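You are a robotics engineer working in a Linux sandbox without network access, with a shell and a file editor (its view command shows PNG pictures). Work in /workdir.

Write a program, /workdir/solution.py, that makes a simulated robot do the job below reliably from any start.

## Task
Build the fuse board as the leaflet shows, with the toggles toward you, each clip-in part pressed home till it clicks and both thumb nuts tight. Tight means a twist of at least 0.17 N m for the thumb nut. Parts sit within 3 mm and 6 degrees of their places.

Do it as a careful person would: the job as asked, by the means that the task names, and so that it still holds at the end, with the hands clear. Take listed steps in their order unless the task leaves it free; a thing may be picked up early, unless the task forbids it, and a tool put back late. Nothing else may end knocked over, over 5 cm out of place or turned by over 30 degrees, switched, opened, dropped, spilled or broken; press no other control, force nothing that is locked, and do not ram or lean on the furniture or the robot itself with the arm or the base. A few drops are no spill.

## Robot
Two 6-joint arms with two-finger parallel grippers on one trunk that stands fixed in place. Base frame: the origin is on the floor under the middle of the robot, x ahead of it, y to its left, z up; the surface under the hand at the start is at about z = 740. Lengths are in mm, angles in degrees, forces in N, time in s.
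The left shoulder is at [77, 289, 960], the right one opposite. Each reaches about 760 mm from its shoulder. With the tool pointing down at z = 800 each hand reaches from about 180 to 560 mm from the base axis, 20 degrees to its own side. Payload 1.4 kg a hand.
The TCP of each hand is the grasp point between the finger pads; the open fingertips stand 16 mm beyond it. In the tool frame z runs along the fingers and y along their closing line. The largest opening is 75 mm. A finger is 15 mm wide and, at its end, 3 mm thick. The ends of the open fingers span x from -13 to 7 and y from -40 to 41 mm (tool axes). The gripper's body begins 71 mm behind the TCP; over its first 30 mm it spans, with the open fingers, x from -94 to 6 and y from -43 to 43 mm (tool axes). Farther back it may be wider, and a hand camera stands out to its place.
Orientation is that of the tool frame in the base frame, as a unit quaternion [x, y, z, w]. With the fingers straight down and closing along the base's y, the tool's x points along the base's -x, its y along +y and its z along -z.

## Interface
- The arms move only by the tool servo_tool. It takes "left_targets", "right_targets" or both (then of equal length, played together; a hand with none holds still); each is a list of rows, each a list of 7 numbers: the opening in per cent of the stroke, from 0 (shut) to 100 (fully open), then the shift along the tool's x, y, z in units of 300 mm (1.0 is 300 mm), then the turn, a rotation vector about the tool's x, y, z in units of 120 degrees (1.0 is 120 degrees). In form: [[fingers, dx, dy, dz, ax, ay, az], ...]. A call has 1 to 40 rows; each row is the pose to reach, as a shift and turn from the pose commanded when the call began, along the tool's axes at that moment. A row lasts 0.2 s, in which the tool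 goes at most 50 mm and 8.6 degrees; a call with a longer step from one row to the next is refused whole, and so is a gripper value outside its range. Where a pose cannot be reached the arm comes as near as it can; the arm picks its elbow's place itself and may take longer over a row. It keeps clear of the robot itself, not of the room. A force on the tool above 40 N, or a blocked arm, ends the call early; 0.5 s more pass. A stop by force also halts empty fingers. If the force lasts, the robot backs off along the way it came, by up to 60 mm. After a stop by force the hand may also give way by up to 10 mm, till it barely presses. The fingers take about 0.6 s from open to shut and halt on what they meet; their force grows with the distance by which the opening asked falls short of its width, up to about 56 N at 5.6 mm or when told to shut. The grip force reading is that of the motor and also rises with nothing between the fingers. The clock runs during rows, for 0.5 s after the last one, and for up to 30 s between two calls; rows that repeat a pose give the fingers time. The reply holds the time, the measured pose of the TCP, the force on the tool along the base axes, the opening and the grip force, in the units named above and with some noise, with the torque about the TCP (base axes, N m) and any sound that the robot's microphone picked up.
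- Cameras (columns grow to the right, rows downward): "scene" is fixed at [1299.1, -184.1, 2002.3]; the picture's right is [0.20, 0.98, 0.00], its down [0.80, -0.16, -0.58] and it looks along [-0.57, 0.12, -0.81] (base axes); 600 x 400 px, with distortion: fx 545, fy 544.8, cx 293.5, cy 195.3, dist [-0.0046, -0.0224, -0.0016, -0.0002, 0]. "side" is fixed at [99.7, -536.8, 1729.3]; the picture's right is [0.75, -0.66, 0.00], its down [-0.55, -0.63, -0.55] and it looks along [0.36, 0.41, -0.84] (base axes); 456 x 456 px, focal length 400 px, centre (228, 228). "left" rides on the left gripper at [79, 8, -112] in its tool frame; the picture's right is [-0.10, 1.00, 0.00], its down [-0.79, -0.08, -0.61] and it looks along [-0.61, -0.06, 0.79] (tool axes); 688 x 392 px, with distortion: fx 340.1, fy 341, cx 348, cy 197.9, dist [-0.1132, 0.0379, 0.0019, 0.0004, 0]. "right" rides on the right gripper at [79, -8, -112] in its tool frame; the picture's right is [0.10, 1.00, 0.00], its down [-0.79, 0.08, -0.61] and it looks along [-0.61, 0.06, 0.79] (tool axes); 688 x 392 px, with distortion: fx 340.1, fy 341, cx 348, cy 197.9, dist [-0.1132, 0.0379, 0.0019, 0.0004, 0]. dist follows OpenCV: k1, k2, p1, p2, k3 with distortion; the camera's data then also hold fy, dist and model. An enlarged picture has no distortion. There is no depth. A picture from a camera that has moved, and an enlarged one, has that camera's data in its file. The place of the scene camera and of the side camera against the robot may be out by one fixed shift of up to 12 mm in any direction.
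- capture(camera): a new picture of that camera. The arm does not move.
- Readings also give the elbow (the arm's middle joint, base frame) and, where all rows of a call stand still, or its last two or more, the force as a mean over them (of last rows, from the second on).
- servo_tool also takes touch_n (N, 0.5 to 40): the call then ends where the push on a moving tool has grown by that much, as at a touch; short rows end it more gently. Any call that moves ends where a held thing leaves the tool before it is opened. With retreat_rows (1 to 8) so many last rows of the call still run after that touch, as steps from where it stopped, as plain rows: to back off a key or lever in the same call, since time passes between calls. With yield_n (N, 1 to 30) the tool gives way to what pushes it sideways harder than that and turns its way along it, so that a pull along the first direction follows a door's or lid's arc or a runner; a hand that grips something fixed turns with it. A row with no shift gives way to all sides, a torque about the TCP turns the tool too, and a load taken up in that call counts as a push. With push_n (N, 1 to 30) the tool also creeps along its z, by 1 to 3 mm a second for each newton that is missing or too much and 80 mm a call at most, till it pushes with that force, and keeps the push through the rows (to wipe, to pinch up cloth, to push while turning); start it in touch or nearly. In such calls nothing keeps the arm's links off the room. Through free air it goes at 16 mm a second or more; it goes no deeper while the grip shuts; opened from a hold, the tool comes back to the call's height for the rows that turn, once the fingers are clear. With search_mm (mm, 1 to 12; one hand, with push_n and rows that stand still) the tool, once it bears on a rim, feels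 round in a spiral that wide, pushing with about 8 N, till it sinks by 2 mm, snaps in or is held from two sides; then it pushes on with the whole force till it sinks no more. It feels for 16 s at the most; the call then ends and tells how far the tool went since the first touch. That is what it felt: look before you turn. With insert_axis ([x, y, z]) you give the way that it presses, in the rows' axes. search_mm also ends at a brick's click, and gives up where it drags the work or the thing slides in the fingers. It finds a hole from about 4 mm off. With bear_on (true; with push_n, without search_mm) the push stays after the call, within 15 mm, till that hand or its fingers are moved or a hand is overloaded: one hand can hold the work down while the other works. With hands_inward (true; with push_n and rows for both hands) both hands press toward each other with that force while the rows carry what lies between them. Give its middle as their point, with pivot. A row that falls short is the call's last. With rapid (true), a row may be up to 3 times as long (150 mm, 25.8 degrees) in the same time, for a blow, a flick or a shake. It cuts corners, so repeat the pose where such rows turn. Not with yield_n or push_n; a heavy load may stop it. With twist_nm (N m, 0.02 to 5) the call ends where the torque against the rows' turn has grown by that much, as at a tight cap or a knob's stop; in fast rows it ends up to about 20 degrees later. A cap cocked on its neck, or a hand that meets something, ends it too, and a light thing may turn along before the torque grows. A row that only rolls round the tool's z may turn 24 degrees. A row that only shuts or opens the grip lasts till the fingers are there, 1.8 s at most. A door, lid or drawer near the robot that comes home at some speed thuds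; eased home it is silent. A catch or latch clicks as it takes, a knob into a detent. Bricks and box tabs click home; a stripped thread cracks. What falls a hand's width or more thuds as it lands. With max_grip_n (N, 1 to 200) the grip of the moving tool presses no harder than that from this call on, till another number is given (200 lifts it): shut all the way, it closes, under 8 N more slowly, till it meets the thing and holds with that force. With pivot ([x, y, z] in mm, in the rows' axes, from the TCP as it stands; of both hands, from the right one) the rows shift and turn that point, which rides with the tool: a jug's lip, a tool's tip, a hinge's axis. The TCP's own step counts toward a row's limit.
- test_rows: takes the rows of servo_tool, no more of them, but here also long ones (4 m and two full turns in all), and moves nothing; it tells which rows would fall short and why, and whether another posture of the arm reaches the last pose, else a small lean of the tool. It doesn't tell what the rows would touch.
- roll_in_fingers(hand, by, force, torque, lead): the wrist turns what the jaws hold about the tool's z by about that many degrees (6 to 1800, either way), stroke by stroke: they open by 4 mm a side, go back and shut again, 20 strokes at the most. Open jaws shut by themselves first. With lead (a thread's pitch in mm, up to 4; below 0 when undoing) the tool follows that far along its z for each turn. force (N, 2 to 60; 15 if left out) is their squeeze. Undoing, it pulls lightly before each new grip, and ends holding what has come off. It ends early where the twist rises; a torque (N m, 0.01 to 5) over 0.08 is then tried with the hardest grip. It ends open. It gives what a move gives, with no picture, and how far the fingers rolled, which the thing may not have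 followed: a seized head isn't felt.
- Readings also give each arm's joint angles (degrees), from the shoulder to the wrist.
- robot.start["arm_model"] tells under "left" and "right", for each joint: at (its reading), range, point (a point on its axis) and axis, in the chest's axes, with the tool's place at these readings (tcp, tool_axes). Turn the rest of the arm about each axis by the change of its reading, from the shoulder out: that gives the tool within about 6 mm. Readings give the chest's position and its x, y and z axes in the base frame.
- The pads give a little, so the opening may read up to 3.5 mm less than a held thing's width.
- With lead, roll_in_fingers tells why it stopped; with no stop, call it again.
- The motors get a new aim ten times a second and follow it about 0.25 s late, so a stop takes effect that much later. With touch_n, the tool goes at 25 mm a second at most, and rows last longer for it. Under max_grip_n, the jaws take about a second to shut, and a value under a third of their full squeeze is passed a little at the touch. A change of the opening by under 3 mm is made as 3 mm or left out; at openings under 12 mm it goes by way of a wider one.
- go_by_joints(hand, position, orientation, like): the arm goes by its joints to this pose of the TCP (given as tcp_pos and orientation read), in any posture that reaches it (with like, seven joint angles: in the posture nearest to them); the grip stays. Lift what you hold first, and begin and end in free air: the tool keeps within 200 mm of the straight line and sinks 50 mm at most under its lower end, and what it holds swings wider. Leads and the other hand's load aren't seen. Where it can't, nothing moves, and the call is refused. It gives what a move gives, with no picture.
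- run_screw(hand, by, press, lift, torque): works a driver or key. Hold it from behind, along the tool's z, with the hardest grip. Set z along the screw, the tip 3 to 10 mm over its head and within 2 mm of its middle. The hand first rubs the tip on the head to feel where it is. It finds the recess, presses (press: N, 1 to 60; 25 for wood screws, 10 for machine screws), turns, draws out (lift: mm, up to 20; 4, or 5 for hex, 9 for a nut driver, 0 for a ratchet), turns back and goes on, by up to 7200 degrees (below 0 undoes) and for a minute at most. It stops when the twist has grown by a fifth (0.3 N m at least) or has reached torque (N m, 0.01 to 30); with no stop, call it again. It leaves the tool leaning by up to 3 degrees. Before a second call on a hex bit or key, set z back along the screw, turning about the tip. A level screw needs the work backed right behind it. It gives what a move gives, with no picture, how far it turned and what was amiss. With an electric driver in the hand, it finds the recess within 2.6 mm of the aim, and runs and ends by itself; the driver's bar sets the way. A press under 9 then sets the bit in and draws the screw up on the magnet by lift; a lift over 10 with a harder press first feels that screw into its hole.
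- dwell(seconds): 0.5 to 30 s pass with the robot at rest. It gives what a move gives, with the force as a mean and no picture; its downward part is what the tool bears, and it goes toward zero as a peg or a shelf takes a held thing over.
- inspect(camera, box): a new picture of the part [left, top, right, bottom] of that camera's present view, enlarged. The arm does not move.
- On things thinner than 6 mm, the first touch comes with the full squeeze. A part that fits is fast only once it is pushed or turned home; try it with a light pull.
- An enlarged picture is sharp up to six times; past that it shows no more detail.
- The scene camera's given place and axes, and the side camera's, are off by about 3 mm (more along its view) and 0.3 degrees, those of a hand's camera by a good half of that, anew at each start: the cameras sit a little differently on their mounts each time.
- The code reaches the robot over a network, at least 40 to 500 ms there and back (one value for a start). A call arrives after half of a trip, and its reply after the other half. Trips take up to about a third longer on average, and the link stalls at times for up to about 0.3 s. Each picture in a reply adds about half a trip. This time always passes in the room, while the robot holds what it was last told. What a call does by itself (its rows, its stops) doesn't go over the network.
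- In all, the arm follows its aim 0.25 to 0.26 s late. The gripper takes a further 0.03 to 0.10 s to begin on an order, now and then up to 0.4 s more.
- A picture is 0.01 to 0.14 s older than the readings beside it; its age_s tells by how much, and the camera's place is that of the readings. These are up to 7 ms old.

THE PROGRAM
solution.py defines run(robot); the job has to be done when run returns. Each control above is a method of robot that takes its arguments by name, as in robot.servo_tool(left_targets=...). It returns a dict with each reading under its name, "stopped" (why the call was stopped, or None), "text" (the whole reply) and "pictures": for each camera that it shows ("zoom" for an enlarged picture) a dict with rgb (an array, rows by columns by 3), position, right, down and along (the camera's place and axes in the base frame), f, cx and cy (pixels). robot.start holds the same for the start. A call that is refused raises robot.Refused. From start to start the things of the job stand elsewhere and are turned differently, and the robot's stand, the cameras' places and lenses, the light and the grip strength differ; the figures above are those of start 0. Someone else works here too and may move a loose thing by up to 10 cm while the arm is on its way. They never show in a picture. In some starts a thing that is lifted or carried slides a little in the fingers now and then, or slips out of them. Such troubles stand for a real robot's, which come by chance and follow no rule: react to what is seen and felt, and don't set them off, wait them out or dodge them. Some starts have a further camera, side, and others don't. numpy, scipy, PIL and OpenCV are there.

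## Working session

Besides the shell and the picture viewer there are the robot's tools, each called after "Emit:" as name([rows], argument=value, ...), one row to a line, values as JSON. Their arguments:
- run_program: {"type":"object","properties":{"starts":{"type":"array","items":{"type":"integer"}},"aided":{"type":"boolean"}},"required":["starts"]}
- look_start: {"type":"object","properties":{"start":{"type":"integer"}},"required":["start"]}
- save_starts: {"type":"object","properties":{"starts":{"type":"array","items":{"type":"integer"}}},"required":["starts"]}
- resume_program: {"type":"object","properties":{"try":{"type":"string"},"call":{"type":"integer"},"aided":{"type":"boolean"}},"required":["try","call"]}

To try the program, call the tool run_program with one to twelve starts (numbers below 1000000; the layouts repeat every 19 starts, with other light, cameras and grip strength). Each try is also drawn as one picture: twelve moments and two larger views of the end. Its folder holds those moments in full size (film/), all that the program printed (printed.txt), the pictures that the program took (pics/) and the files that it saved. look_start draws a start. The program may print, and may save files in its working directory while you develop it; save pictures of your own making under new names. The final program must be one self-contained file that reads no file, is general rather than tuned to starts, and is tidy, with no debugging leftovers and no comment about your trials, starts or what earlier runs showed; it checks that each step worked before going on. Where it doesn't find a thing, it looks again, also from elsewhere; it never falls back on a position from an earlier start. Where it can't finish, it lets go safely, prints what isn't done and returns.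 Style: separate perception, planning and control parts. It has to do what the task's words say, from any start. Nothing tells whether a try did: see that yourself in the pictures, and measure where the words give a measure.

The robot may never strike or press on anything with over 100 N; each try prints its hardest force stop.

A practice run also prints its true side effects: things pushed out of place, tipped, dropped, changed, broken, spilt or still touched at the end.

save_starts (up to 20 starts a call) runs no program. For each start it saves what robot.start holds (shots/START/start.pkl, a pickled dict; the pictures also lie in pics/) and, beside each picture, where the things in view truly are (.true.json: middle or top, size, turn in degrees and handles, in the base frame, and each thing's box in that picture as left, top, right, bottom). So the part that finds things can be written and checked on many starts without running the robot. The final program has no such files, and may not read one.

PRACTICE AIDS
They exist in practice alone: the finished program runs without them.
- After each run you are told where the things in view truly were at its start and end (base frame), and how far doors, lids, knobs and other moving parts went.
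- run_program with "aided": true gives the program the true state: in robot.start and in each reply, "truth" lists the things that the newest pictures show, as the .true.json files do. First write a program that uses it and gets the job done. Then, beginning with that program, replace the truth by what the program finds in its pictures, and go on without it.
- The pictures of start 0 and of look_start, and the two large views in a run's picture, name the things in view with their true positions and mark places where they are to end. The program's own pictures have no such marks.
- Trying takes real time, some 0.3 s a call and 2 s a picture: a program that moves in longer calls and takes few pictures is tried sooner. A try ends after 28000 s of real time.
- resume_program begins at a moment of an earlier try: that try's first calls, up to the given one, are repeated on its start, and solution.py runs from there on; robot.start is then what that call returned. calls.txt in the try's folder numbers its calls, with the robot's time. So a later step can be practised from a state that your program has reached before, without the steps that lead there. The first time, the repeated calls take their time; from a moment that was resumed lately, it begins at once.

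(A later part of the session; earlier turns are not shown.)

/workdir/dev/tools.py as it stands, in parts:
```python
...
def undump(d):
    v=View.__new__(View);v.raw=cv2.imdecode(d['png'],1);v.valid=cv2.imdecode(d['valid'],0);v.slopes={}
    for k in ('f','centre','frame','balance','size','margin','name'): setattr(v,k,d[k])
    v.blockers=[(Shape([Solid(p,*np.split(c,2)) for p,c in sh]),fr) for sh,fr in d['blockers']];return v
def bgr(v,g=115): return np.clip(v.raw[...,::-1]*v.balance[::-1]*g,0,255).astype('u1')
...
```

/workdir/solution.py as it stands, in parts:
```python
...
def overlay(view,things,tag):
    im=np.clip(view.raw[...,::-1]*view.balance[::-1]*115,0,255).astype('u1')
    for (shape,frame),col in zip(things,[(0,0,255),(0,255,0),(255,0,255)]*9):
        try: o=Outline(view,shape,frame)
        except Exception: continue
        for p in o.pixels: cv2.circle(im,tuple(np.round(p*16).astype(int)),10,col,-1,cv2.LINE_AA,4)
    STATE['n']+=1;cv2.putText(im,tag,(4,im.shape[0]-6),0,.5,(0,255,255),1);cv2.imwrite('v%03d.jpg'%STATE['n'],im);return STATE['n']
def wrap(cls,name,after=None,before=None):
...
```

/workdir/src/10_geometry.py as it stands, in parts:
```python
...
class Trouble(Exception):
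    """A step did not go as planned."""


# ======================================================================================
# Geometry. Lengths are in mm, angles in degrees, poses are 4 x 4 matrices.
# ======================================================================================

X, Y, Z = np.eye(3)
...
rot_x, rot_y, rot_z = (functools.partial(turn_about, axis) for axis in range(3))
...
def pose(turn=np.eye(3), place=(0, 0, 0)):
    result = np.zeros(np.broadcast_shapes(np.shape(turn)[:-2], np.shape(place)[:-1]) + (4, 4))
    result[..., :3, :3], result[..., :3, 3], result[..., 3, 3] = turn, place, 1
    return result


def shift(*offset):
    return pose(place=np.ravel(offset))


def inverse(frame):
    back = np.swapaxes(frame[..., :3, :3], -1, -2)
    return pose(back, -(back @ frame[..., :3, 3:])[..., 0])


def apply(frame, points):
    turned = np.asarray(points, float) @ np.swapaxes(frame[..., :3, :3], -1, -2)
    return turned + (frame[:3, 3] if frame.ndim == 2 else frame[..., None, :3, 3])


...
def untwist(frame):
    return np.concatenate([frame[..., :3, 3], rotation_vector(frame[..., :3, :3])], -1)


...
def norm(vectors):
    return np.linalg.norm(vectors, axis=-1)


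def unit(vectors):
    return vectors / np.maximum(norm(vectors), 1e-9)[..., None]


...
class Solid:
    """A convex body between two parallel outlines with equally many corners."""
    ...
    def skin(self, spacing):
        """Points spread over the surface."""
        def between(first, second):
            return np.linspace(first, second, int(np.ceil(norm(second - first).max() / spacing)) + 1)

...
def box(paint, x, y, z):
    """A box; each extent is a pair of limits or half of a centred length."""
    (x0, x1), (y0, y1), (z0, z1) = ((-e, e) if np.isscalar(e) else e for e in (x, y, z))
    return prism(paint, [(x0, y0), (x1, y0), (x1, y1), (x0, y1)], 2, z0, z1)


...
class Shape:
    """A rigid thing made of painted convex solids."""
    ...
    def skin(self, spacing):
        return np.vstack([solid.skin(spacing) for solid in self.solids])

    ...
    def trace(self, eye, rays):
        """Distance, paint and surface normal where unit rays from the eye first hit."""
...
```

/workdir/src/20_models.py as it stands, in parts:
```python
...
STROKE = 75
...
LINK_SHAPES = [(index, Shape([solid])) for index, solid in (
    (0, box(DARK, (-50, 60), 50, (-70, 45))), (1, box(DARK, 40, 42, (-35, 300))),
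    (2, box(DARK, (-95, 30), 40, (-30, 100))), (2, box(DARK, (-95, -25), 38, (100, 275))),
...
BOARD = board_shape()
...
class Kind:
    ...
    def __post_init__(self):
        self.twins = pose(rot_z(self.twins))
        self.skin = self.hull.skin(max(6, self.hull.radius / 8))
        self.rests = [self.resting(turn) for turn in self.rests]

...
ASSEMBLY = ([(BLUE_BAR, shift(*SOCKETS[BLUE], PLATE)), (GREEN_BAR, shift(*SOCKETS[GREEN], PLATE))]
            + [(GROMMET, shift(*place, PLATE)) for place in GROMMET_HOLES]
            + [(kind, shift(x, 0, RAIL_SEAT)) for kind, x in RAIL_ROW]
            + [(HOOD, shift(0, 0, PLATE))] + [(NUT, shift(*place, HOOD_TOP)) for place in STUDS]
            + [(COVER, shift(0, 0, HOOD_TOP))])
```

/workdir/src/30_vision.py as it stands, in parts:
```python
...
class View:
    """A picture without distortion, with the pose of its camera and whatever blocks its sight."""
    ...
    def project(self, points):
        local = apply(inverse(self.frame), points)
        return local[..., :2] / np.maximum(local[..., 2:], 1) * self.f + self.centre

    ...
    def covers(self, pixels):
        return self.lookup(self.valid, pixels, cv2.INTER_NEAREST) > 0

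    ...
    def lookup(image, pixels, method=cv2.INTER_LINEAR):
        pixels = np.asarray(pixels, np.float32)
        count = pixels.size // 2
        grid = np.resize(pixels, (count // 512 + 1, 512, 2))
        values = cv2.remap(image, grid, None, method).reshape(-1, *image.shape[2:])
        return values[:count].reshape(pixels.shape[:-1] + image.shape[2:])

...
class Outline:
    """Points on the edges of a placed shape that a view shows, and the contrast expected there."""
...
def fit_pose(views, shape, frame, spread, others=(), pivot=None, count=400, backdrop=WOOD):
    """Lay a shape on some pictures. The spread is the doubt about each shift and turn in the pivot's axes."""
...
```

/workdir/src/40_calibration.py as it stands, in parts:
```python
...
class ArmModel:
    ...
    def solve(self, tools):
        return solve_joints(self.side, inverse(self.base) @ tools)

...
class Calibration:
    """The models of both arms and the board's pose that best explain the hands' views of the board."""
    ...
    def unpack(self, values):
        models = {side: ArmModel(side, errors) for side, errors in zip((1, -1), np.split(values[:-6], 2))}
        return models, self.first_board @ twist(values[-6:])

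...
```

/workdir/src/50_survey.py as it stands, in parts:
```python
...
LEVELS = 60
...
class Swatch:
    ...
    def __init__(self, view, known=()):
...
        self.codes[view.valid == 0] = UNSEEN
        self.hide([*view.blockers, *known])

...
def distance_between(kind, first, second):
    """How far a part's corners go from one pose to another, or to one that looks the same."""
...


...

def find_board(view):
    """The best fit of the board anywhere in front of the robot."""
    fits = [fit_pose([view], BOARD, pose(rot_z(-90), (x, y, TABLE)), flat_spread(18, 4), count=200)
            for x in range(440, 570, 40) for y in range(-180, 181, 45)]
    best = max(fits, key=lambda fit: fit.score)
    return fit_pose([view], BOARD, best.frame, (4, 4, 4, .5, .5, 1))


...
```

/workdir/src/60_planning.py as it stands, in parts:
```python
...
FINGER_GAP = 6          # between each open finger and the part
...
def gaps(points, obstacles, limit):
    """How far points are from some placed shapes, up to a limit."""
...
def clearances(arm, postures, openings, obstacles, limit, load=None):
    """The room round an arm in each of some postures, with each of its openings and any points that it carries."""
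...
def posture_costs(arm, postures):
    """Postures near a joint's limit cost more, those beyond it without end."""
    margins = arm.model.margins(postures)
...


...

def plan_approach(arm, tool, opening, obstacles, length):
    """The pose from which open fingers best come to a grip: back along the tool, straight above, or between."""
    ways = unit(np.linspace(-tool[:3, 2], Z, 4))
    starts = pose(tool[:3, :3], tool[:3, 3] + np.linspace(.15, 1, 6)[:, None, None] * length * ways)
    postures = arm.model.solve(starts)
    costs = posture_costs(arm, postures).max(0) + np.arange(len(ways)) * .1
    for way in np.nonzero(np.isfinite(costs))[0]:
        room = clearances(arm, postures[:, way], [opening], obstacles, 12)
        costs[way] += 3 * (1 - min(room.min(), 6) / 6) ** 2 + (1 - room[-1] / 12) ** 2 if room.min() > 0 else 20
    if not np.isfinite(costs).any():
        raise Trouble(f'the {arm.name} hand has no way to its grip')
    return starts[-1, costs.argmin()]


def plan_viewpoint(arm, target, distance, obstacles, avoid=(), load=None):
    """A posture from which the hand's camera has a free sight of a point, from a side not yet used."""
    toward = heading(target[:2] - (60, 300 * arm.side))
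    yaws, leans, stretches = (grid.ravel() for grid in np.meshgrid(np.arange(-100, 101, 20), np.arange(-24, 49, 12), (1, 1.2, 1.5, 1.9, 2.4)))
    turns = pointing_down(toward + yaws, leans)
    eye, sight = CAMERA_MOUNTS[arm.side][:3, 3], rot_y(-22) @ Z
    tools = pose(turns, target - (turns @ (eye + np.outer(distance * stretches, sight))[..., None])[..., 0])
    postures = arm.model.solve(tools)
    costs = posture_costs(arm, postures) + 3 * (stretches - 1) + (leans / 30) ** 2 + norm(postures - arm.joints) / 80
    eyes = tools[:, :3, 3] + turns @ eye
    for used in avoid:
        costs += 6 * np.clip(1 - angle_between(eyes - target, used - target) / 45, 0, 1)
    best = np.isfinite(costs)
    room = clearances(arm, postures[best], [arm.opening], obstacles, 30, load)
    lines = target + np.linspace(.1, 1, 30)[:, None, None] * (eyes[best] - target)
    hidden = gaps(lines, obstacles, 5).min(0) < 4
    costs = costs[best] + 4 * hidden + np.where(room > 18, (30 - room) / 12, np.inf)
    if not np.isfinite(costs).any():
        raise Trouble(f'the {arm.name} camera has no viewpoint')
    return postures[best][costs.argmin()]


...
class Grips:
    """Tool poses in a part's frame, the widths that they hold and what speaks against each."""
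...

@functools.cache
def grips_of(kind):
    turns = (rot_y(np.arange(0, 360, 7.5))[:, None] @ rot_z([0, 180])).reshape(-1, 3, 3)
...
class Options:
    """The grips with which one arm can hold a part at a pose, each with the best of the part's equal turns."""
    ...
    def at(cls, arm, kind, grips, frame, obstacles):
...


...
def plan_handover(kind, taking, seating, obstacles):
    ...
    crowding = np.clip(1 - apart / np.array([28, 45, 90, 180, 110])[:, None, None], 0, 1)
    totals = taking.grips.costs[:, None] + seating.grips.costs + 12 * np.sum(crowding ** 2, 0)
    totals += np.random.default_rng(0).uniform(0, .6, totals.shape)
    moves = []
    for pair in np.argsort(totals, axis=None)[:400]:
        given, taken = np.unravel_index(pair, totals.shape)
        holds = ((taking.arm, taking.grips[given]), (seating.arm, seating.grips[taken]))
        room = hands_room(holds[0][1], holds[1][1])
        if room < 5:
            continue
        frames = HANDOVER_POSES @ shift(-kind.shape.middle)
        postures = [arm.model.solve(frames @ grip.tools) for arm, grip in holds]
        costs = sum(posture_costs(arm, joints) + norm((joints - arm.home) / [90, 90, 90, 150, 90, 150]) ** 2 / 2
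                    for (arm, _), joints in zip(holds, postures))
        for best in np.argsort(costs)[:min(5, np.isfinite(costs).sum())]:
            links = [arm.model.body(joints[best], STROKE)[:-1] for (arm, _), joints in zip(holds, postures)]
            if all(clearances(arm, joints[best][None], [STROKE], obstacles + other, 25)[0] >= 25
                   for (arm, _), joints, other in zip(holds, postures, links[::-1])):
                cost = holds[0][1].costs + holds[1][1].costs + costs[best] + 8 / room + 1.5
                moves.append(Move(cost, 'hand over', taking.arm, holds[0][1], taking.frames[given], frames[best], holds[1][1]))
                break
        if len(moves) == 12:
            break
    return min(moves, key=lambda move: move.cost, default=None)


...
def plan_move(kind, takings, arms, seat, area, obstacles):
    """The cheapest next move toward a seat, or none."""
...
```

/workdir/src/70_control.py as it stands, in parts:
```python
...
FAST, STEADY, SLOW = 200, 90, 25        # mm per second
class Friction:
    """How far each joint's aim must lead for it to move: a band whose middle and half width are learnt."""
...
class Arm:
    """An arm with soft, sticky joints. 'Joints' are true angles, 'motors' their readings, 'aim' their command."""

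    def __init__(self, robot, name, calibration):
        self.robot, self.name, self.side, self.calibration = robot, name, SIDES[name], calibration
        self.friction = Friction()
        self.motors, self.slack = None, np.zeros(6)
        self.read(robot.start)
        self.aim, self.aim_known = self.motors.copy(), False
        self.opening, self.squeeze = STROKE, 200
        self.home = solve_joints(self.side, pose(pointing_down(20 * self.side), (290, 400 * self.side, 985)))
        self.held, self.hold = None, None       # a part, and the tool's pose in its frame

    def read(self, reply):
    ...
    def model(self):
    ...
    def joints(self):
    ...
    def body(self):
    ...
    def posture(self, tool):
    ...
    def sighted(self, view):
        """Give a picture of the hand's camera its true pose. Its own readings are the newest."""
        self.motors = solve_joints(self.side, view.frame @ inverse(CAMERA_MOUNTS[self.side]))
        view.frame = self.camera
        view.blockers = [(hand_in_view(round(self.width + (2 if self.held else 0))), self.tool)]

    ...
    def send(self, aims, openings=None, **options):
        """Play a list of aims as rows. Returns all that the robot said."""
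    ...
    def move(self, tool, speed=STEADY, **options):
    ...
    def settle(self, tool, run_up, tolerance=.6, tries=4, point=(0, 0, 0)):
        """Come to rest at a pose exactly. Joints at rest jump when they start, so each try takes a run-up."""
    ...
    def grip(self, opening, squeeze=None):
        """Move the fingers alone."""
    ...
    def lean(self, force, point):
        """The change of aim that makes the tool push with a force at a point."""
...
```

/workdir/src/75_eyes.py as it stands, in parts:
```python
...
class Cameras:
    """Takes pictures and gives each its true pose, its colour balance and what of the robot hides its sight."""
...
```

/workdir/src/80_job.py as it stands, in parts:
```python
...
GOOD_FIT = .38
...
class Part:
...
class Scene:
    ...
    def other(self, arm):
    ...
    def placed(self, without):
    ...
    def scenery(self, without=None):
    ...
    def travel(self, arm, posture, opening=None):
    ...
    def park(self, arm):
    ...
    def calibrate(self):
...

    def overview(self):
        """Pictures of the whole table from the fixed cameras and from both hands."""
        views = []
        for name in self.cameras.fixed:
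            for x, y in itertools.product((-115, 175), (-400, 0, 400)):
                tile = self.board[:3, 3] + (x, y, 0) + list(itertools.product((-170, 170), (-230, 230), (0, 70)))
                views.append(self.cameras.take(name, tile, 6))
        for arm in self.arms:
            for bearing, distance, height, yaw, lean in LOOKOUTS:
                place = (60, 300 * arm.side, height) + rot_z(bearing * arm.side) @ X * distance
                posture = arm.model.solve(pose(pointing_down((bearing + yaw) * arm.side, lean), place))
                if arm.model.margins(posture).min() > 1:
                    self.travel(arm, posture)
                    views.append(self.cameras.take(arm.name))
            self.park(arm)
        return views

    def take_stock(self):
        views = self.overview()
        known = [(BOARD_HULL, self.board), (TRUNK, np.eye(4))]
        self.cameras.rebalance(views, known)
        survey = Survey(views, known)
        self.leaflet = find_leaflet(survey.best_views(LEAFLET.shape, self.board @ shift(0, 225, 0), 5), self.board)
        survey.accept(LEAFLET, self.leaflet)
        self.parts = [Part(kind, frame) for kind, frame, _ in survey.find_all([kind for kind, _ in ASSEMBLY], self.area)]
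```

```bash
cd /workdir && python3 - <<'EOF'
p='src/20_models.py';s=open(p).read()
s=s.replace("(1, box(DARK, 40, 42, (-35, 300)))","(1, box(DARK, 40, 42, (50, 300)))").replace("(0, box(DARK, (-50, 60), 50, (-70, 45)))","(0, box(DARK, (-50, 70), 50, (-70, 55)))")
open(p,'w').write(s)
EOF
python3 /tmp/h.py | tail -n 4 | cut -c1-600
```

```text
       [  0.  ,  -1.  ,   0.  ,   0.  ],
       [  0.  ,   0.  ,  -1.  ,  26.  ],
       [  0.  ,   0.  ,   0.  ,   1.  ]]), widths=np.float64(14.0), costs=np.float64(1.1314246086561044))) 0.09318375587463379
[6.13] [25. 25. 25. 25. 25. 25. 25. 25. 25. 25. 25. 25. 25. 25. 25. 25. 25. 25. 25. 25. 25. 25. 25. 25.]
```

```bash
cd /workdir && python3 - <<'EOF'
p='src/60_planning.py';s=open(p).read()
a=s.index('def plan_approach');b=s.index('def plan_viewpoint')
s=s[:a]+'''def plan_approach(arm, tool, opening, obstacles, ways=None, load=None):
    """A pose in the clear from which a straight move leads to a tool pose: along the tool, from above, or between."""
    ways = unit(np.linspace(-tool[:3, 2], Z, 4)) if ways is None else ways
    lengths = np.arange(8, 121, 8)
    starts = pose(tool[:3, :3], tool[:3, 3] + lengths[:, None, None] * ways).reshape(-1, 4, 4)
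    postures = arm.model.solve(starts)
    costs, room = posture_costs(arm, postures), np.zeros(len(starts))
    room[np.isfinite(costs)] = clearances(arm, postures[np.isfinite(costs)], [opening], obstacles, 16, load)
    costs, room = costs.reshape(len(lengths), -1), room.reshape(len(lengths), -1)
    tightest = np.minimum.accumulate(np.minimum(room, 6))
    costs = np.maximum.accumulate(costs) + 3 * (1 - tightest / 6) ** 2 + 6 * (1 - room / 16) + np.abs(lengths - 40)[:, None] / 50
    if not np.isfinite(costs).any():
        raise Trouble(f'the {arm.name} hand has no straight way in')
    return starts[np.argmin(costs + np.arange(len(ways)) * .1)]


'''+s[b:]
s=s.replace("        if room < 5:\n            continue","        if room < 7:\n            continue").replace("8 / room + 1.5","25 / room")
s=s.replace("        if len(moves) == 12:","        if len(moves) == 30:")
open(p,'w').write(s)
p='src/50_survey.py';s=open(p).read()
s=s.replace('''def find_board(''','''def key_share(view, kind, frame, others):
    """How much of a part's telling paint shows where it should; a half where none of it can be seen."""
    pixels = view.project(apply(frame, kind.key_points))
    _, paint, _, owner = view.trace([(kind.shape, frame), *others, *view.blockers], pixels)
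    pixels = np.unique(np.round(pixels[(paint == kind.key) & (owner == 0) & view.covers(pixels)] / 2).astype(int) * 2, axis=0)
    return (agreements()[kind.key, colour_codes(view.lookup(view.raw, pixels) * view.balance)].sum() + 4) / (len(pixels) + 8)


def find_board(''')
s=s.replace('''        levels = np.minimum(np.sqrt(cv2.GaussianBlur(view.raw, (0, 0), .7) * view.balance.astype(np.float32)) * 36, LEVELS - 1)
        self.view, self.codes = view, levels.astype(np.int32) @ np.array([LEVELS ** 2, LEVELS, 1], np.int32)
''','''        self.view, self.codes = view, colour_codes(cv2.GaussianBlur(view.raw, (0, 0), .7) * view.balance.astype(np.float32))
''')
s=s.replace('''@functools.cache
def agreements''','''def colour_codes(rgb):
    return np.minimum(np.sqrt(rgb) * 36, LEVELS - 1).astype(np.int32) @ np.array([LEVELS ** 2, LEVELS, 1], np.int32)


@functools.cache
def agreements''')
open(p,'w').write(s)
p='src/20_models.py';s=open(p).read()
s=s.replace('''        self.rests = [self.resting''','''        self.key_points = np.vstack([solid.skin(max(2, self.hull.radius / 20)) for solid in self.shape.solids if solid.paint == self.key])
        self.round = len(self.twins) > 2
        self.rests = [self.resting''')
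open(p,'w').write(s)
EOF
cat >> src/80_job.py <<'EOF'

    def match(self, view, part, frame, spread, pivot=None):
        """Fit a part to a picture. Returns how well edges and colour agree, and the pose."""
        others = self.scenery(part)
        fit = fit_pose([view], part.kind.shape, frame, spread, others, pivot)
        enough = min(1, fit.points / 40)
        return fit.score * enough * min(1, .4 + key_share(view, part.kind, fit.frame, others)), fit.frame

    def relocate(self, part, view):
        """Bring a loose part's pose up to date from a close picture. Returns whether it is still about where it was."""
        kind, middle = part.kind, shift(part.middle)
        guesses = [part.frame]
        if not kind.round:
            guesses += [middle @ pose(rot_z(180)) @ inverse(middle) @ part.frame, part.frame @ pose(rot_z(180))]
        guesses = [guess for index, guess in enumerate(guesses) if all(distance_between(kind, guess, other) > 1 for other in guesses[:index])]
        for doubt in (4, 12):
            spread = (doubt, doubt, 1.5, .4, .4, .01 if kind.round else 2 + doubt)
            matches = [self.match(view, part, guess, spread) for guess in guesses]
            score, frame = max(matches, key=lambda match: match[0] + .03 * (match is matches[0]))
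            if score > GOOD_FIT:
                stayed = distance_between(kind, frame, part.frame) < 9
                part.frame = frame
                return stayed
        raise Lost(f'the {kind.name} is not where it was')

    def refit_held(self, arm, view):
        """Measure how a part sits in the fingers."""
        part = arm.held
        for doubt in (1, 3):
            spread = np.array([2.5, 1, 2.5, 1.2, 4, 1.2]) * (doubt, 1, doubt, 1, doubt, 1)
            score, frame = self.match(view, part, arm.tool @ inverse(arm.hold), spread, arm.tool @ shift(0, 0, 8))
            if score > .3:
                arm.hold = inverse(frame) @ arm.tool
                return
        raise Trouble(f'the {part.kind.name} does not sit in the fingers as it should')

    def board_in(self, view):
        """The board's pose as one picture of a hand shows it, with the parts that are on it."""
        seated = [part for part in self.parts if part.seated]
        loose = [(part.kind.shape, part.frame) for part in self.placed(None) if not part.seated]
        fit = fit_pose([view], BOARD, self.board, (1.2, 1.2, 1.2, .25, .25, .25), loose + [(part.kind.shape, part.frame) for part in seated],
                       view.frame, 700)
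        return fit.frame if fit.score > .3 else self.board
EOF
cat > src/90_hands.py <<'EOF'


# ======================================================================================
# Control: taking, passing, setting down and seating parts
# ======================================================================================

class Handler:
    def __init__(self, scene):
        self.scene, self.cameras = scene, scene.cameras

    def look_at_held(self, arm):
        if abs(arm.width - arm.held_width) > 4.5:
            part, arm.held = arm.held, None
            raise Lost(f'the {part.kind.name} has slipped from the fingers')
        self.scene.refit_held(arm, self.cameras.take(arm.name, apply(arm.tool @ inverse(arm.hold), arm.held.kind.hull.corners), 2.5))

    def reach(self, arm, hover, goal, tolerance):
        """Go straight from a pose in the clear to a goal, again from there if the hand lands too far off."""
        run_up = hover[:3, 3] - goal[:3, 3]
        for _ in range(4):
            arm.settle(hover, 12 * unit(run_up), tolerance / 2)
            arm.move(goal, 40)
            miss = untwist(inverse(goal) @ arm.tool)
            if norm(miss[:3]) < tolerance:
                return
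            arm.move(hover, free=False)
        raise Trouble(f'the {arm.name} hand does not get where it should')

    def close_on(self, arm, part, hold, width):
        arm.grip(0, part.kind.squeeze)
        if abs(arm.width + 1 - width) > 4:
            raise Trouble(f'the fingers did not close on the {part.kind.name} as they should')
        arm.held, arm.hold, arm.held_width = part, hold, arm.width

    def let_go(self, arm):
        """Open the fingers and draw them back. Returns the part."""
        part, opening = arm.held, min(STROKE, arm.width + 1 + 2 * FINGER_GAP)
        part.frame, arm.held = arm.tool @ inverse(arm.hold), None
        arm.grip(opening)
        obstacles = self.scene.obstacles() + self.scene.other(arm).body()
        arm.move(plan_approach(arm, arm.tool, opening, obstacles), 50, free=False)
        return part

    def lift(self, arm):
        load = apply(inverse(arm.hold), arm.held.kind.skin)
        arm.move(plan_approach(arm, arm.tool, arm.width, self.scene.obstacles(arm.held), Z[None], load), 50, free=False)

    def take(self, part, move):
        scene, arm = self.scene, move.arm
        hold, opening = inverse(part.frame) @ move.start @ move.grip.tools, min(STROKE, move.grip.widths + 2 * FINGER_GAP)
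        scene.park(scene.other(arm))
        hover = plan_approach(arm, part.frame @ hold, opening, scene.obstacles())
        scene.travel(arm, arm.posture(hover), opening)
        before = part.frame
        if not scene.relocate(part, self.cameras.take(arm.name)):
            raise Trouble(f'the {part.kind.name} lies otherwise than was thought')
        goal = min(part.frame @ part.kind.twins @ hold, key=lambda tool: norm(untwist(inverse(before @ hold) @ tool)))
        self.reach(arm, shift(hover[:3, 3] - (before @ hold)[:3, 3]) @ goal, goal, 2)
        self.close_on(arm, part, inverse(part.frame) @ goal, move.grip.widths)
        self.lift(arm)
        self.look_at_held(arm)

    def hover_over(self, arm, frame):
        """Carry the held part to a place straight above a pose. Returns the height."""
        load = apply(inverse(arm.hold), arm.held.kind.skin)
        hover = plan_approach(arm, frame @ arm.hold, arm.width, self.scene.obstacles(arm.held), Z[None], load)
        self.scene.travel(arm, arm.posture(hover))
        self.look_at_held(arm)
        return hover[2, 3] - (frame @ arm.hold)[2, 3]

    def set_down(self, arm, frame):
        height = self.hover_over(arm, frame)
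        arm.settle(shift(height * Z) @ frame @ arm.hold, 12 * Z, 1.5)
        arm.move(shift(8 * Z) @ frame @ arm.hold, 50)
        arm.move(shift(-2 * Z) @ frame @ arm.hold, SLOW, free=False)
        part = self.let_go(arm)
        part.frame = frame
        self.scene.relocate(part, self.cameras.take(arm.name))

    def hand_over(self, giver, frame, grip):
        scene, taker, part = self.scene, self.scene.other(giver), giver.held
        scene.travel(giver, giver.posture(frame @ giver.hold))
        self.look_at_held(giver)
        opening, back = min(STROKE, grip.widths + 2 * FINGER_GAP), shift(0, 0, -45)
        scene.travel(taker, taker.posture(giver.tool @ inverse(giver.hold) @ grip.tools @ back), opening)
        frame = giver.tool @ inverse(giver.hold)
        score, seen = scene.match(self.cameras.take(taker.name), part, frame, (3, 3, 3, 1.5, 1.5, 1.5))
        goal = (seen if score > .3 else frame) @ grip.tools
        self.reach(taker, goal @ back, goal, 2)
        self.close_on(taker, part, grip.tools, grip.widths)
        giver.held = None
        giver.grip(min(STROKE, giver.width + 1 + 2 * FINGER_GAP))
        giver.move(giver.tool @ back, 50, free=False)
        scene.park(giver)
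        self.look_at_held(taker)

    def seat(self, arm, seat):
        """Seat the held part; the seat is given in the board's frame."""
        scene, part = self.scene, arm.held
        scene.park(scene.other(arm))
        beside = [(other.kind.hull, other.frame) for other in scene.parts if other.seated]
        snug = gaps(apply(scene.board @ shift(-1.5 * X) @ seat, part.kind.skin), beside, 1).min() < 0 and part.kind.shape.radius < 80
        aside = shift(4 * snug * X)
        height = self.hover_over(arm, scene.board @ aside @ seat)
        board = scene.board_in(self.cameras.take(arm.name))

        def tool(offset):
            return board @ shift(offset) @ seat @ arm.hold

        arm.settle(tool((4 * snug, 0, height)), 12 * Z)
        arm.move(tool((4 * snug, 0, 16)), 40)
        board = scene.board_in(self.cameras.take(arm.name))
        arm.move(tool((-.5 * snug, 0, 13)), SLOW, free=not snug)
        arm.move(tool((-.5 * snug, 0, -2)), SLOW, free=False)
        self.press(arm, board @ seat)
        self.let_go(arm)
        part.frame, part.seated = scene.board @ seat, True

    def press(self, arm, frame):
        rest = arm.aim
        for force in (4, 8, 12, 16, 20, 25, 30):
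            said = arm.send(np.linspace(arm.aim, rest + arm.lean(-force * Z, apply(frame, arm.held.kind.shape.middle)), 4)[[1, 2, 3, 3, 3]])
            if 'click' in said:
                break
        arm.send(np.linspace(arm.aim, rest, 5)[1:])
EOF
python3 - <<'EOF'
p='/workdir/src/10_geometry.py';s=open(p).read()
s=s.replace('''    """A step did not go as planned."""
''','''    """A step did not go as planned."""


class Lost(Trouble):
    """A part is not where it was thought to be."""
''')
open(p,'w').write(s)
p='/workdir/src/70_control.py';s=open(p).read()
s=s.replace("self.held, self.hold = None, None       # a part, and the tool's pose in its frame","self.held, self.hold, self.held_width = None, None, 0       # a part, the tool's pose in its frame, and the opening")
open(p,'w').write(s)
EOF
cat > dev/hooks.py <<'EOF'


# ---------------- development hooks ----------------
import pickle,time,sys,traceback,re
np.set_printoptions(precision=1,suppress=True,linewidth=220)
_DBG=open('dbg.txt','w',buffering=1)
def dbg(*a): print(*a,file=_DBG)
LOG=[];STATE={'n':0,'calls':0,'truth':{}}
def dump(view):
    return dict(png=cv2.imencode('.png',view.raw)[1],f=view.f,centre=view.centre,valid=cv2.imencode('.png',view.valid)[1],frame=view.frame,balance=view.balance.copy(),size=view.size,margin=view.margin,
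                blockers=[([(s.paint,s.corners) for s in sh.solids],fr) for sh,fr in view.blockers],name=view.camera)
def overlay(view,things,tag,others=()):
    im=np.clip(view.raw[...,::-1]*view.balance[::-1]*115,0,255).astype('u1')
    for (shape,frame),col in zip(things,[(0,0,255),(0,255,0),(255,0,255)]*9):
        try: o=Outline(view,shape,frame,others)
        except Exception: continue
        for p in o.pixels: cv2.circle(im,tuple(np.round(p*16).astype(int)),10,col,-1,cv2.LINE_AA,4)
    STATE['n']+=1;cv2.putText(im,tag,(4,im.shape[0]-6),0,.5,(0,255,255),1);cv2.imwrite('v%03d.jpg'%STATE['n'],im);return 'v%03d'%STATE['n']
def wrap(cls,name,after=None,before=None):
    old=getattr(cls,name) if not isinstance(cls,dict) else cls[name]
    def new(*a,**k):
        pre=before(*a,**k) if before else None
        r=old(*a,**k)
        if after: after(r,pre,*a,**k)
        return r
    if isinstance(cls,dict): cls[name]=new
    else: setattr(cls,name,new)
def save(): pickle.dump(LOG,open('log.pkl','wb'))
class Counting:
    def __init__(s,robot): s.robot=robot;s.start=robot.start;s.Refused=robot.Refused
    def __getattr__(s,n):
        f=getattr(s.robot,n)
        def g(**k):
            STATE['calls']+=1;r=f(**k)
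            extra=[l for l in r.get('text','').split('\n') if not re.match(r'(time_s|left_|right_|chest)',l) and l.strip()]
            if n not in('capture','inspect') and extra: dbg('      said[%d]'%STATE['calls'],' | '.join(extra)[:300])
            for t in r.get('truth') or []:
                if isinstance(t,dict): STATE['truth'][t['name'],round(t['centre'][0]/20),round(t['centre'][1]/20)]=t
            return r
        return g
KN={k.name:k for k,_ in ASSEMBLY}
def checkpoint(scene):
    st=dict(cal=(scene.calibration.first_board,scene.calibration.values,scene.calibration.sightings),leaflet=scene.leaflet,corr=scene.cameras.corrections,bal=scene.cameras.balances,
            wide={n:dump(v) for n,v in scene.cameras.wide.items()},parts=[(p.kind.name,{k:v for k,v in vars(p).items() if k!='kind'}) for p in scene.parts],
            arms=[({k:v for k,v in vars(a).items() if k not in('robot','calibration','friction','held','reply')},vars(a.friction),a.held and scene.parts.index(a.held)) for a in scene.arms])
    pickle.dump(st,open('ck%d.pkl'%STATE['calls'],'wb'));dbg('CHECKPOINT',STATE['calls'],'t',scene.arms[0].reply['time_s'])
def undump(d):
    v=View.__new__(View);v.raw=cv2.imdecode(d['png'],1);v.valid=cv2.imdecode(d['valid'],0);v.slopes={}
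    for k in ('f','centre','frame','balance','size','margin'): setattr(v,k,d[k])
    v.camera=v.name=d['name'];v.blockers=[(Shape([Solid(p,*np.split(c,2)) for p,c in sh]),fr) for sh,fr in d['blockers']];return v
def restore(robot,blob,calls):
    import base64,zlib
    st=pickle.loads(zlib.decompress(base64.b85decode(blob)));scene=Scene.__new__(Scene);C=scene.calibration=Calibration(st['cal'][0]);C.values,C.sightings=st['cal'][1:];C.models,C.board=C.unpack(C.values)
    scene.leaflet=st['leaflet'];scene.parts=[Part(KN[n],**d) for n,d in st['parts']];scene.arms=[]
    for d,fr,h in st['arms']:
        a=Arm.__new__(Arm);vars(a).update(d);a.robot=robot;a.calibration=C;a.friction=Friction();vars(a.friction).update(fr);a.held=None if h is None else scene.parts[h];a.reply={'time_s':0};scene.arms.append(a)
    c=scene.cameras=Cameras.__new__(Cameras);c.robot=robot;c.arms={a.name:a for a in scene.arms};c.wide={n:undump(d) for n,d in st['wide'].items()};c.fixed=[n for n in c.wide if n not in c.arms];c.corrections=st['corr'];c.balances=st['bal']
    STATE['calls']=calls;return scene
def r2(a): return np.round(a,2).tolist()
VERB=1
def _fol(r,pre,self,path,speed=FAST,*a,**k):
    if VERB>1: dbg('      follow',self.name[0],speed,'miss',r2(self.joints-path[-1]),self.tool[:3,3]-self.model.tool(path[-1])[:3,3])
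wrap(Arm,'follow',_fol)
wrap(Arm,'settle',lambda r,pre,self,tool,*a,**k: dbg('    settle',(STATE['calls']-pre)//2,untwist(inverse(tool)@self.tool)),lambda *a,**k:STATE['calls'])
wrap(Arm,'grip',lambda r,pre,self,*a,**k: dbg('    grip',self.name,a,self.width,self.reply[self.name+'_gripper_force']))
wrap(Handler,'reach',lambda r,pre,self,arm,hover,goal,*a: dbg('    reach',untwist(inverse(goal)@arm.tool),'q',arm.joints.round()))
def _m(r,pre,self,view,part,frame,spread,pivot=None):
    P=pivot if pivot is not None else shift(part.middle)
    dbg('    match',part.kind.name,'%.2f key %.2f'%(r[0],key_share(view,part.kind,r[1],self.scenery(part))),untwist(inverse(P)@r[1]@inverse(frame)@P),overlay(view,[(part.kind.shape,r[1])],part.kind.name,self.scenery(part)))
wrap(Scene,'match',_m)
wrap(Scene,'board_in',lambda r,pre,self,view: dbg('    board',untwist(inverse(self.board)@r),overlay(view,[(BOARD,r)],'board',self.scenery()[1:])))
wrap(Scene,'overview',lambda r,pre,self: STATE.__setitem__('views',r))
def _ts(r,pre,self,*a,**k):
    pickle.dump([('survey',dump(v)) for v in STATE['views']]+[('board',self.board,self.calibration.values)],open('survey%d.pkl'%STATE['calls'],'wb'))
    dbg('stock',[(p.kind.name[:2]+p.kind.name.split()[-1][:2],*p.middle[:2].round().astype(int).tolist()) for p in self.parts if not p.seated])
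wrap(Scene,'take_stock',_ts)
EOF
cat > dev/exp8.py <<'EOF'
VERB=2
def press(self,arm,frame):
    rest=arm.aim;off=lambda:untwist(inverse(frame)@arm.tool@inverse(arm.hold))
    dbg('    landed',off(),arm.reply[arm.name+'_ft_force'])
    for force in (4,8,12,16,20,25,30):
        said=arm.send(np.linspace(arm.aim,rest+arm.lean(-force*Z,apply(frame,arm.held.kind.shape.middle)),4)[[1,2,3,3,3]])
        dbg('    press',force,off(),arm.reply[arm.name+'_ft_force'],arm.width)
        if 'click' in said: break
    arm.send(np.linspace(arm.aim,rest,5)[1:]);dbg('    eased',off(),arm.reply[arm.name+'_ft_force'])
Handler.press=press
def install(scene,H,kind,seat):
    part=None
    for it in range(6):
        holder=[a for a in scene.arms if a.held];ms=[]
        for p in [part] if part else [p for p in scene.parts if p.kind is kind and not p.seated]:
            obs=scene.obstacles(p)
            if holder: a=holder[0];tk=[Options(a,Grips(a.hold[None],np.array([a.width+1]),np.zeros(1)),p.frame[None],np.zeros((1,1)))]
            else: tk=[Options.at(a,kind,grips_of(kind),p.frame,obs) for a in scene.arms]
            m=plan_move(kind,tk,scene.arms,scene.board@seat,scene.area,obs)
            if m: ms.append((m.cost,m,p))
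        if not ms: dbg('NO PLAN',kind.name);return
        c,m,part=min(ms,key=lambda m:m[0]);dbg('MOVE',kind.name,m.arm.name,m.action,'%.1f'%c,'grip',m.grip.tools[:3,3],m.grip.tools[:3,2],m.grip.tools[:3,0],m.grip.widths,'goal',m.goal[:3,3])
        if not holder:
            try: H.take(part,m)
            except Trouble as e:
                if 'otherwise' in str(e): dbg(e);continue
                raise
        if m.action=='seat':
            H.seat(m.arm,inverse(scene.board)@m.goal);v=scene.cameras.take(m.arm.name);B=scene.board_in(v)
            sc,F=scene.match(v,part,B@inverse(scene.board)@part.frame,(2,2,2,2,2,2));dbg('  SEATED?',untwist(inverse(seat)@inverse(B)@F));return
        if m.action=='set down': H.set_down(m.arm,m.goal)
        else: H.hand_over(m.arm,m.goal,m.second_grip)
def run(robot):
    robot=Counting(robot)
    if 'BLOB' in globals(): scene=restore(robot,BLOB,CALLS)
    else:
        global VERB
        VERB=1;scene=Scene(robot);scene.calibrate();scene.take_stock();VERB=2
    H=Handler(scene)
    for i,(kind,seat) in enumerate(ASSEMBLY):
        if i not in STEPS: continue
        checkpoint(scene);dbg('STEP',i,kind.name)
        install(scene,H,kind,seat)
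    checkpoint(scene)
STEPS=range(0,9)
EOF
cat > dev/resume.py <<'EOF'
import sys,pickle,zlib,base64,numpy as np,cv2
# resume.py runs/NNN/ckN.pkl [python lines] -> dev/blob.py
st=pickle.load(open(sys.argv[1],'rb'))
for d in st['wide'].values(): d['png']=cv2.imencode('.png',np.zeros((4,4,3),'u1'))[1]
n=int(sys.argv[1].split('ck')[-1][:-4])
open('/workdir/dev/blob.py','w').write('BLOB=%r\nCALLS=%d\n'%(base64.b85encode(zlib.compress(pickle.dumps(st))),n)+'\n'.join(sys.argv[2:])+'\n')
EOF
sed -i 's/v.blockers=\[(Shape/v.camera=v.name;v.blockers=[(Shape/' dev/tools.py; dev/build.sh dev/hooks.py dev/exp8.py
```

```text
1985 solution.py
```

Emit:
run_program(starts=[0], aided=true)

```text
start 0: the program crashed; ended at 174 s after 92 calls; force stops 0; side effects: fuse neutral is still touched; picture: runs/013_start0/film.png
truly, at the start (base frame, mm): fuse board hood middle [681.0, 383.0, 772.0], turned -62.0 degrees; red toggle main switch middle [704.0, -395.0, 758.0], turned 148.0 degrees; blue toggle safety switch middle [370.0, -521.0, 758.0], turned -96.0 degrees; green toggle breaker middle [506.0, -345.0, 776.0], turned -84.0 degrees; orange toggle breaker middle [446.0, -208.0, 776.0], turned -77.0 degrees; black toggle breaker middle [481.0, -397.0, 776.0], turned -81.0 degrees; black toggle breaker middle [588.0, -390.0, 776.0], turned -90.0 degrees; purple toggle breaker middle [438.0, -269.0, 776.0], turned -67.0 degrees; yellow toggle breaker middle [462.0, -446.0, 776.0], turned -97.0 degrees; end stop middle [600.0, -248.0, 745.0], turned -64.0 degrees; end stop middle [532.0, -199.0, 745.0], turned 172.0 degrees; blue terminal bar middle [273.0, -298.0, 747.0], turned -94.0 degrees; green terminal bar middle [338.0, -160.0, 747.0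], turned -74.0 degrees; cable grommet middle [292.0, 272.0, 752.0], turned 15.0 degrees; cable grommet middle [250.0, 376.0, 752.0], turned 55.0 degrees; cable grommet middle [357.0, 4.0, 752.0], turned 35.0 degrees
truly, at the end (base frame, mm): fuse board hood middle [681.0, 383.0, 772.0], turned -62.0 degrees; red toggle main switch middle [704.0, -395.0, 758.0], turned 148.0 degrees; blue toggle safety switch middle [370.0, -521.0, 758.0], turned -96.0 degrees; green toggle breaker middle [506.0, -345.0, 776.0], turned -84.0 degrees; orange toggle breaker middle [446.0, -208.0, 776.0], turned -77.0 degrees; black toggle breaker middle [481.0, -397.0, 776.0], turned -81.0 degrees; black toggle breaker middle [588.0, -390.0, 776.0], turned -90.0 degrees; purple toggle breaker middle [438.0, -269.0, 776.0], turned -67.0 degrees; yellow toggle breaker middle [462.0, -446.0, 776.0], turned -97.0 degrees; end stop middle [600.0, -248.0, 745.0], turned -64.0 degrees; end stop middle [532.0, -199.0, 745.0], turned 172.0 degrees; blue terminal bar middle [275.0, -297.0, 787.0], turned -94.0 degrees; green terminal bar middle [338.0, -160.0, 747.0], turned -74.0 degrees; cable grommet middle [292.0, 272.0, 752.0], turned 15.0 degrees; cable grommet middle [250.0, 376.0, 752.0], turned 55.0 degrees; cable grommet middle [357.0, 4.0, 752.0], turned 35.0 degrees
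Traceback (most recent call last):
  File "solution.py", line 1983, in run
    install(scene,H,kind,seat)
    ~~~~~~~^^^^^^^^^^^^^^^^^^^
  File "solution.py", line 1972, in install
    else: H.hand_over(m.arm,m.goal,m.second_grip)
          ~~~~~~~~~~~^^^^^^^^^^^^^^^^^^^^^^^^^^^^
  File "solution.py", line 1821, in hand_over
    scene.travel(giver, giver.posture(frame @ giver.hold))
                        ~~~~~~~~~~~~~^^^^^^^^^^^^^^^^^^^^
  File "solution.py", line 1413, in posture
    raise Trouble(f'the {self.name} hand cannot reach a pose')
<run_path>.Trouble: the right hand cannot reach a pose
```

```bash
cd /workdir; ls; wc -l src/*.py dev/*.py
```

```text
__pycache__
dev
pics
runs
shots
solution.py
src
start0
   200 src/10_geometry.py
   290 src/20_models.py
   214 src/30_vision.py
    83 src/40_calibration.py
   242 src/50_survey.py
   303 src/60_planning.py
   190 src/70_control.py
    49 src/75_eyes.py
   168 src/80_job.py
   125 src/90_hands.py
    23 dev/ana10.py
    24 dev/ana11.py
    23 dev/ana12.py
    25 dev/ana13.py
    17 dev/ana14.py
    26 dev/ana15.py
    35 dev/ana6.py
    41 dev/ana6b.py
    40 dev/ana6c.py
    17 dev/ana8.py
    36 dev/ana9.py
    32 dev/base.py
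    28 dev/col.py
    32 dev/conv.py
    30 dev/det.py
    37 dev/exp1.py
    42 dev/exp2.py
    40 dev/exp3.py
    23 dev/exp4.py
    22 dev/exp5.py
    15 dev/exp6.py
    31 dev/exp7.py
    45 dev/exp8.py
    19 dev/fitboard.py
    23 dev/fitfix.py
    18 dev/fitnut.py
    37 dev/fitparts.py
    16 dev/fric.py
    20 dev/hand.py
    76 dev/hooks.py
    37 dev/kin.py
    34 dev/lab.py
    13 dev/mont.py
    74 dev/params.py
    29 dev/plan.py
    15 dev/rect.py
    12 dev/reg.py
     6 dev/resume.py
    14 dev/show.py
    71 dev/tools.py
    23 dev/trueboard.py
  3085 total
```

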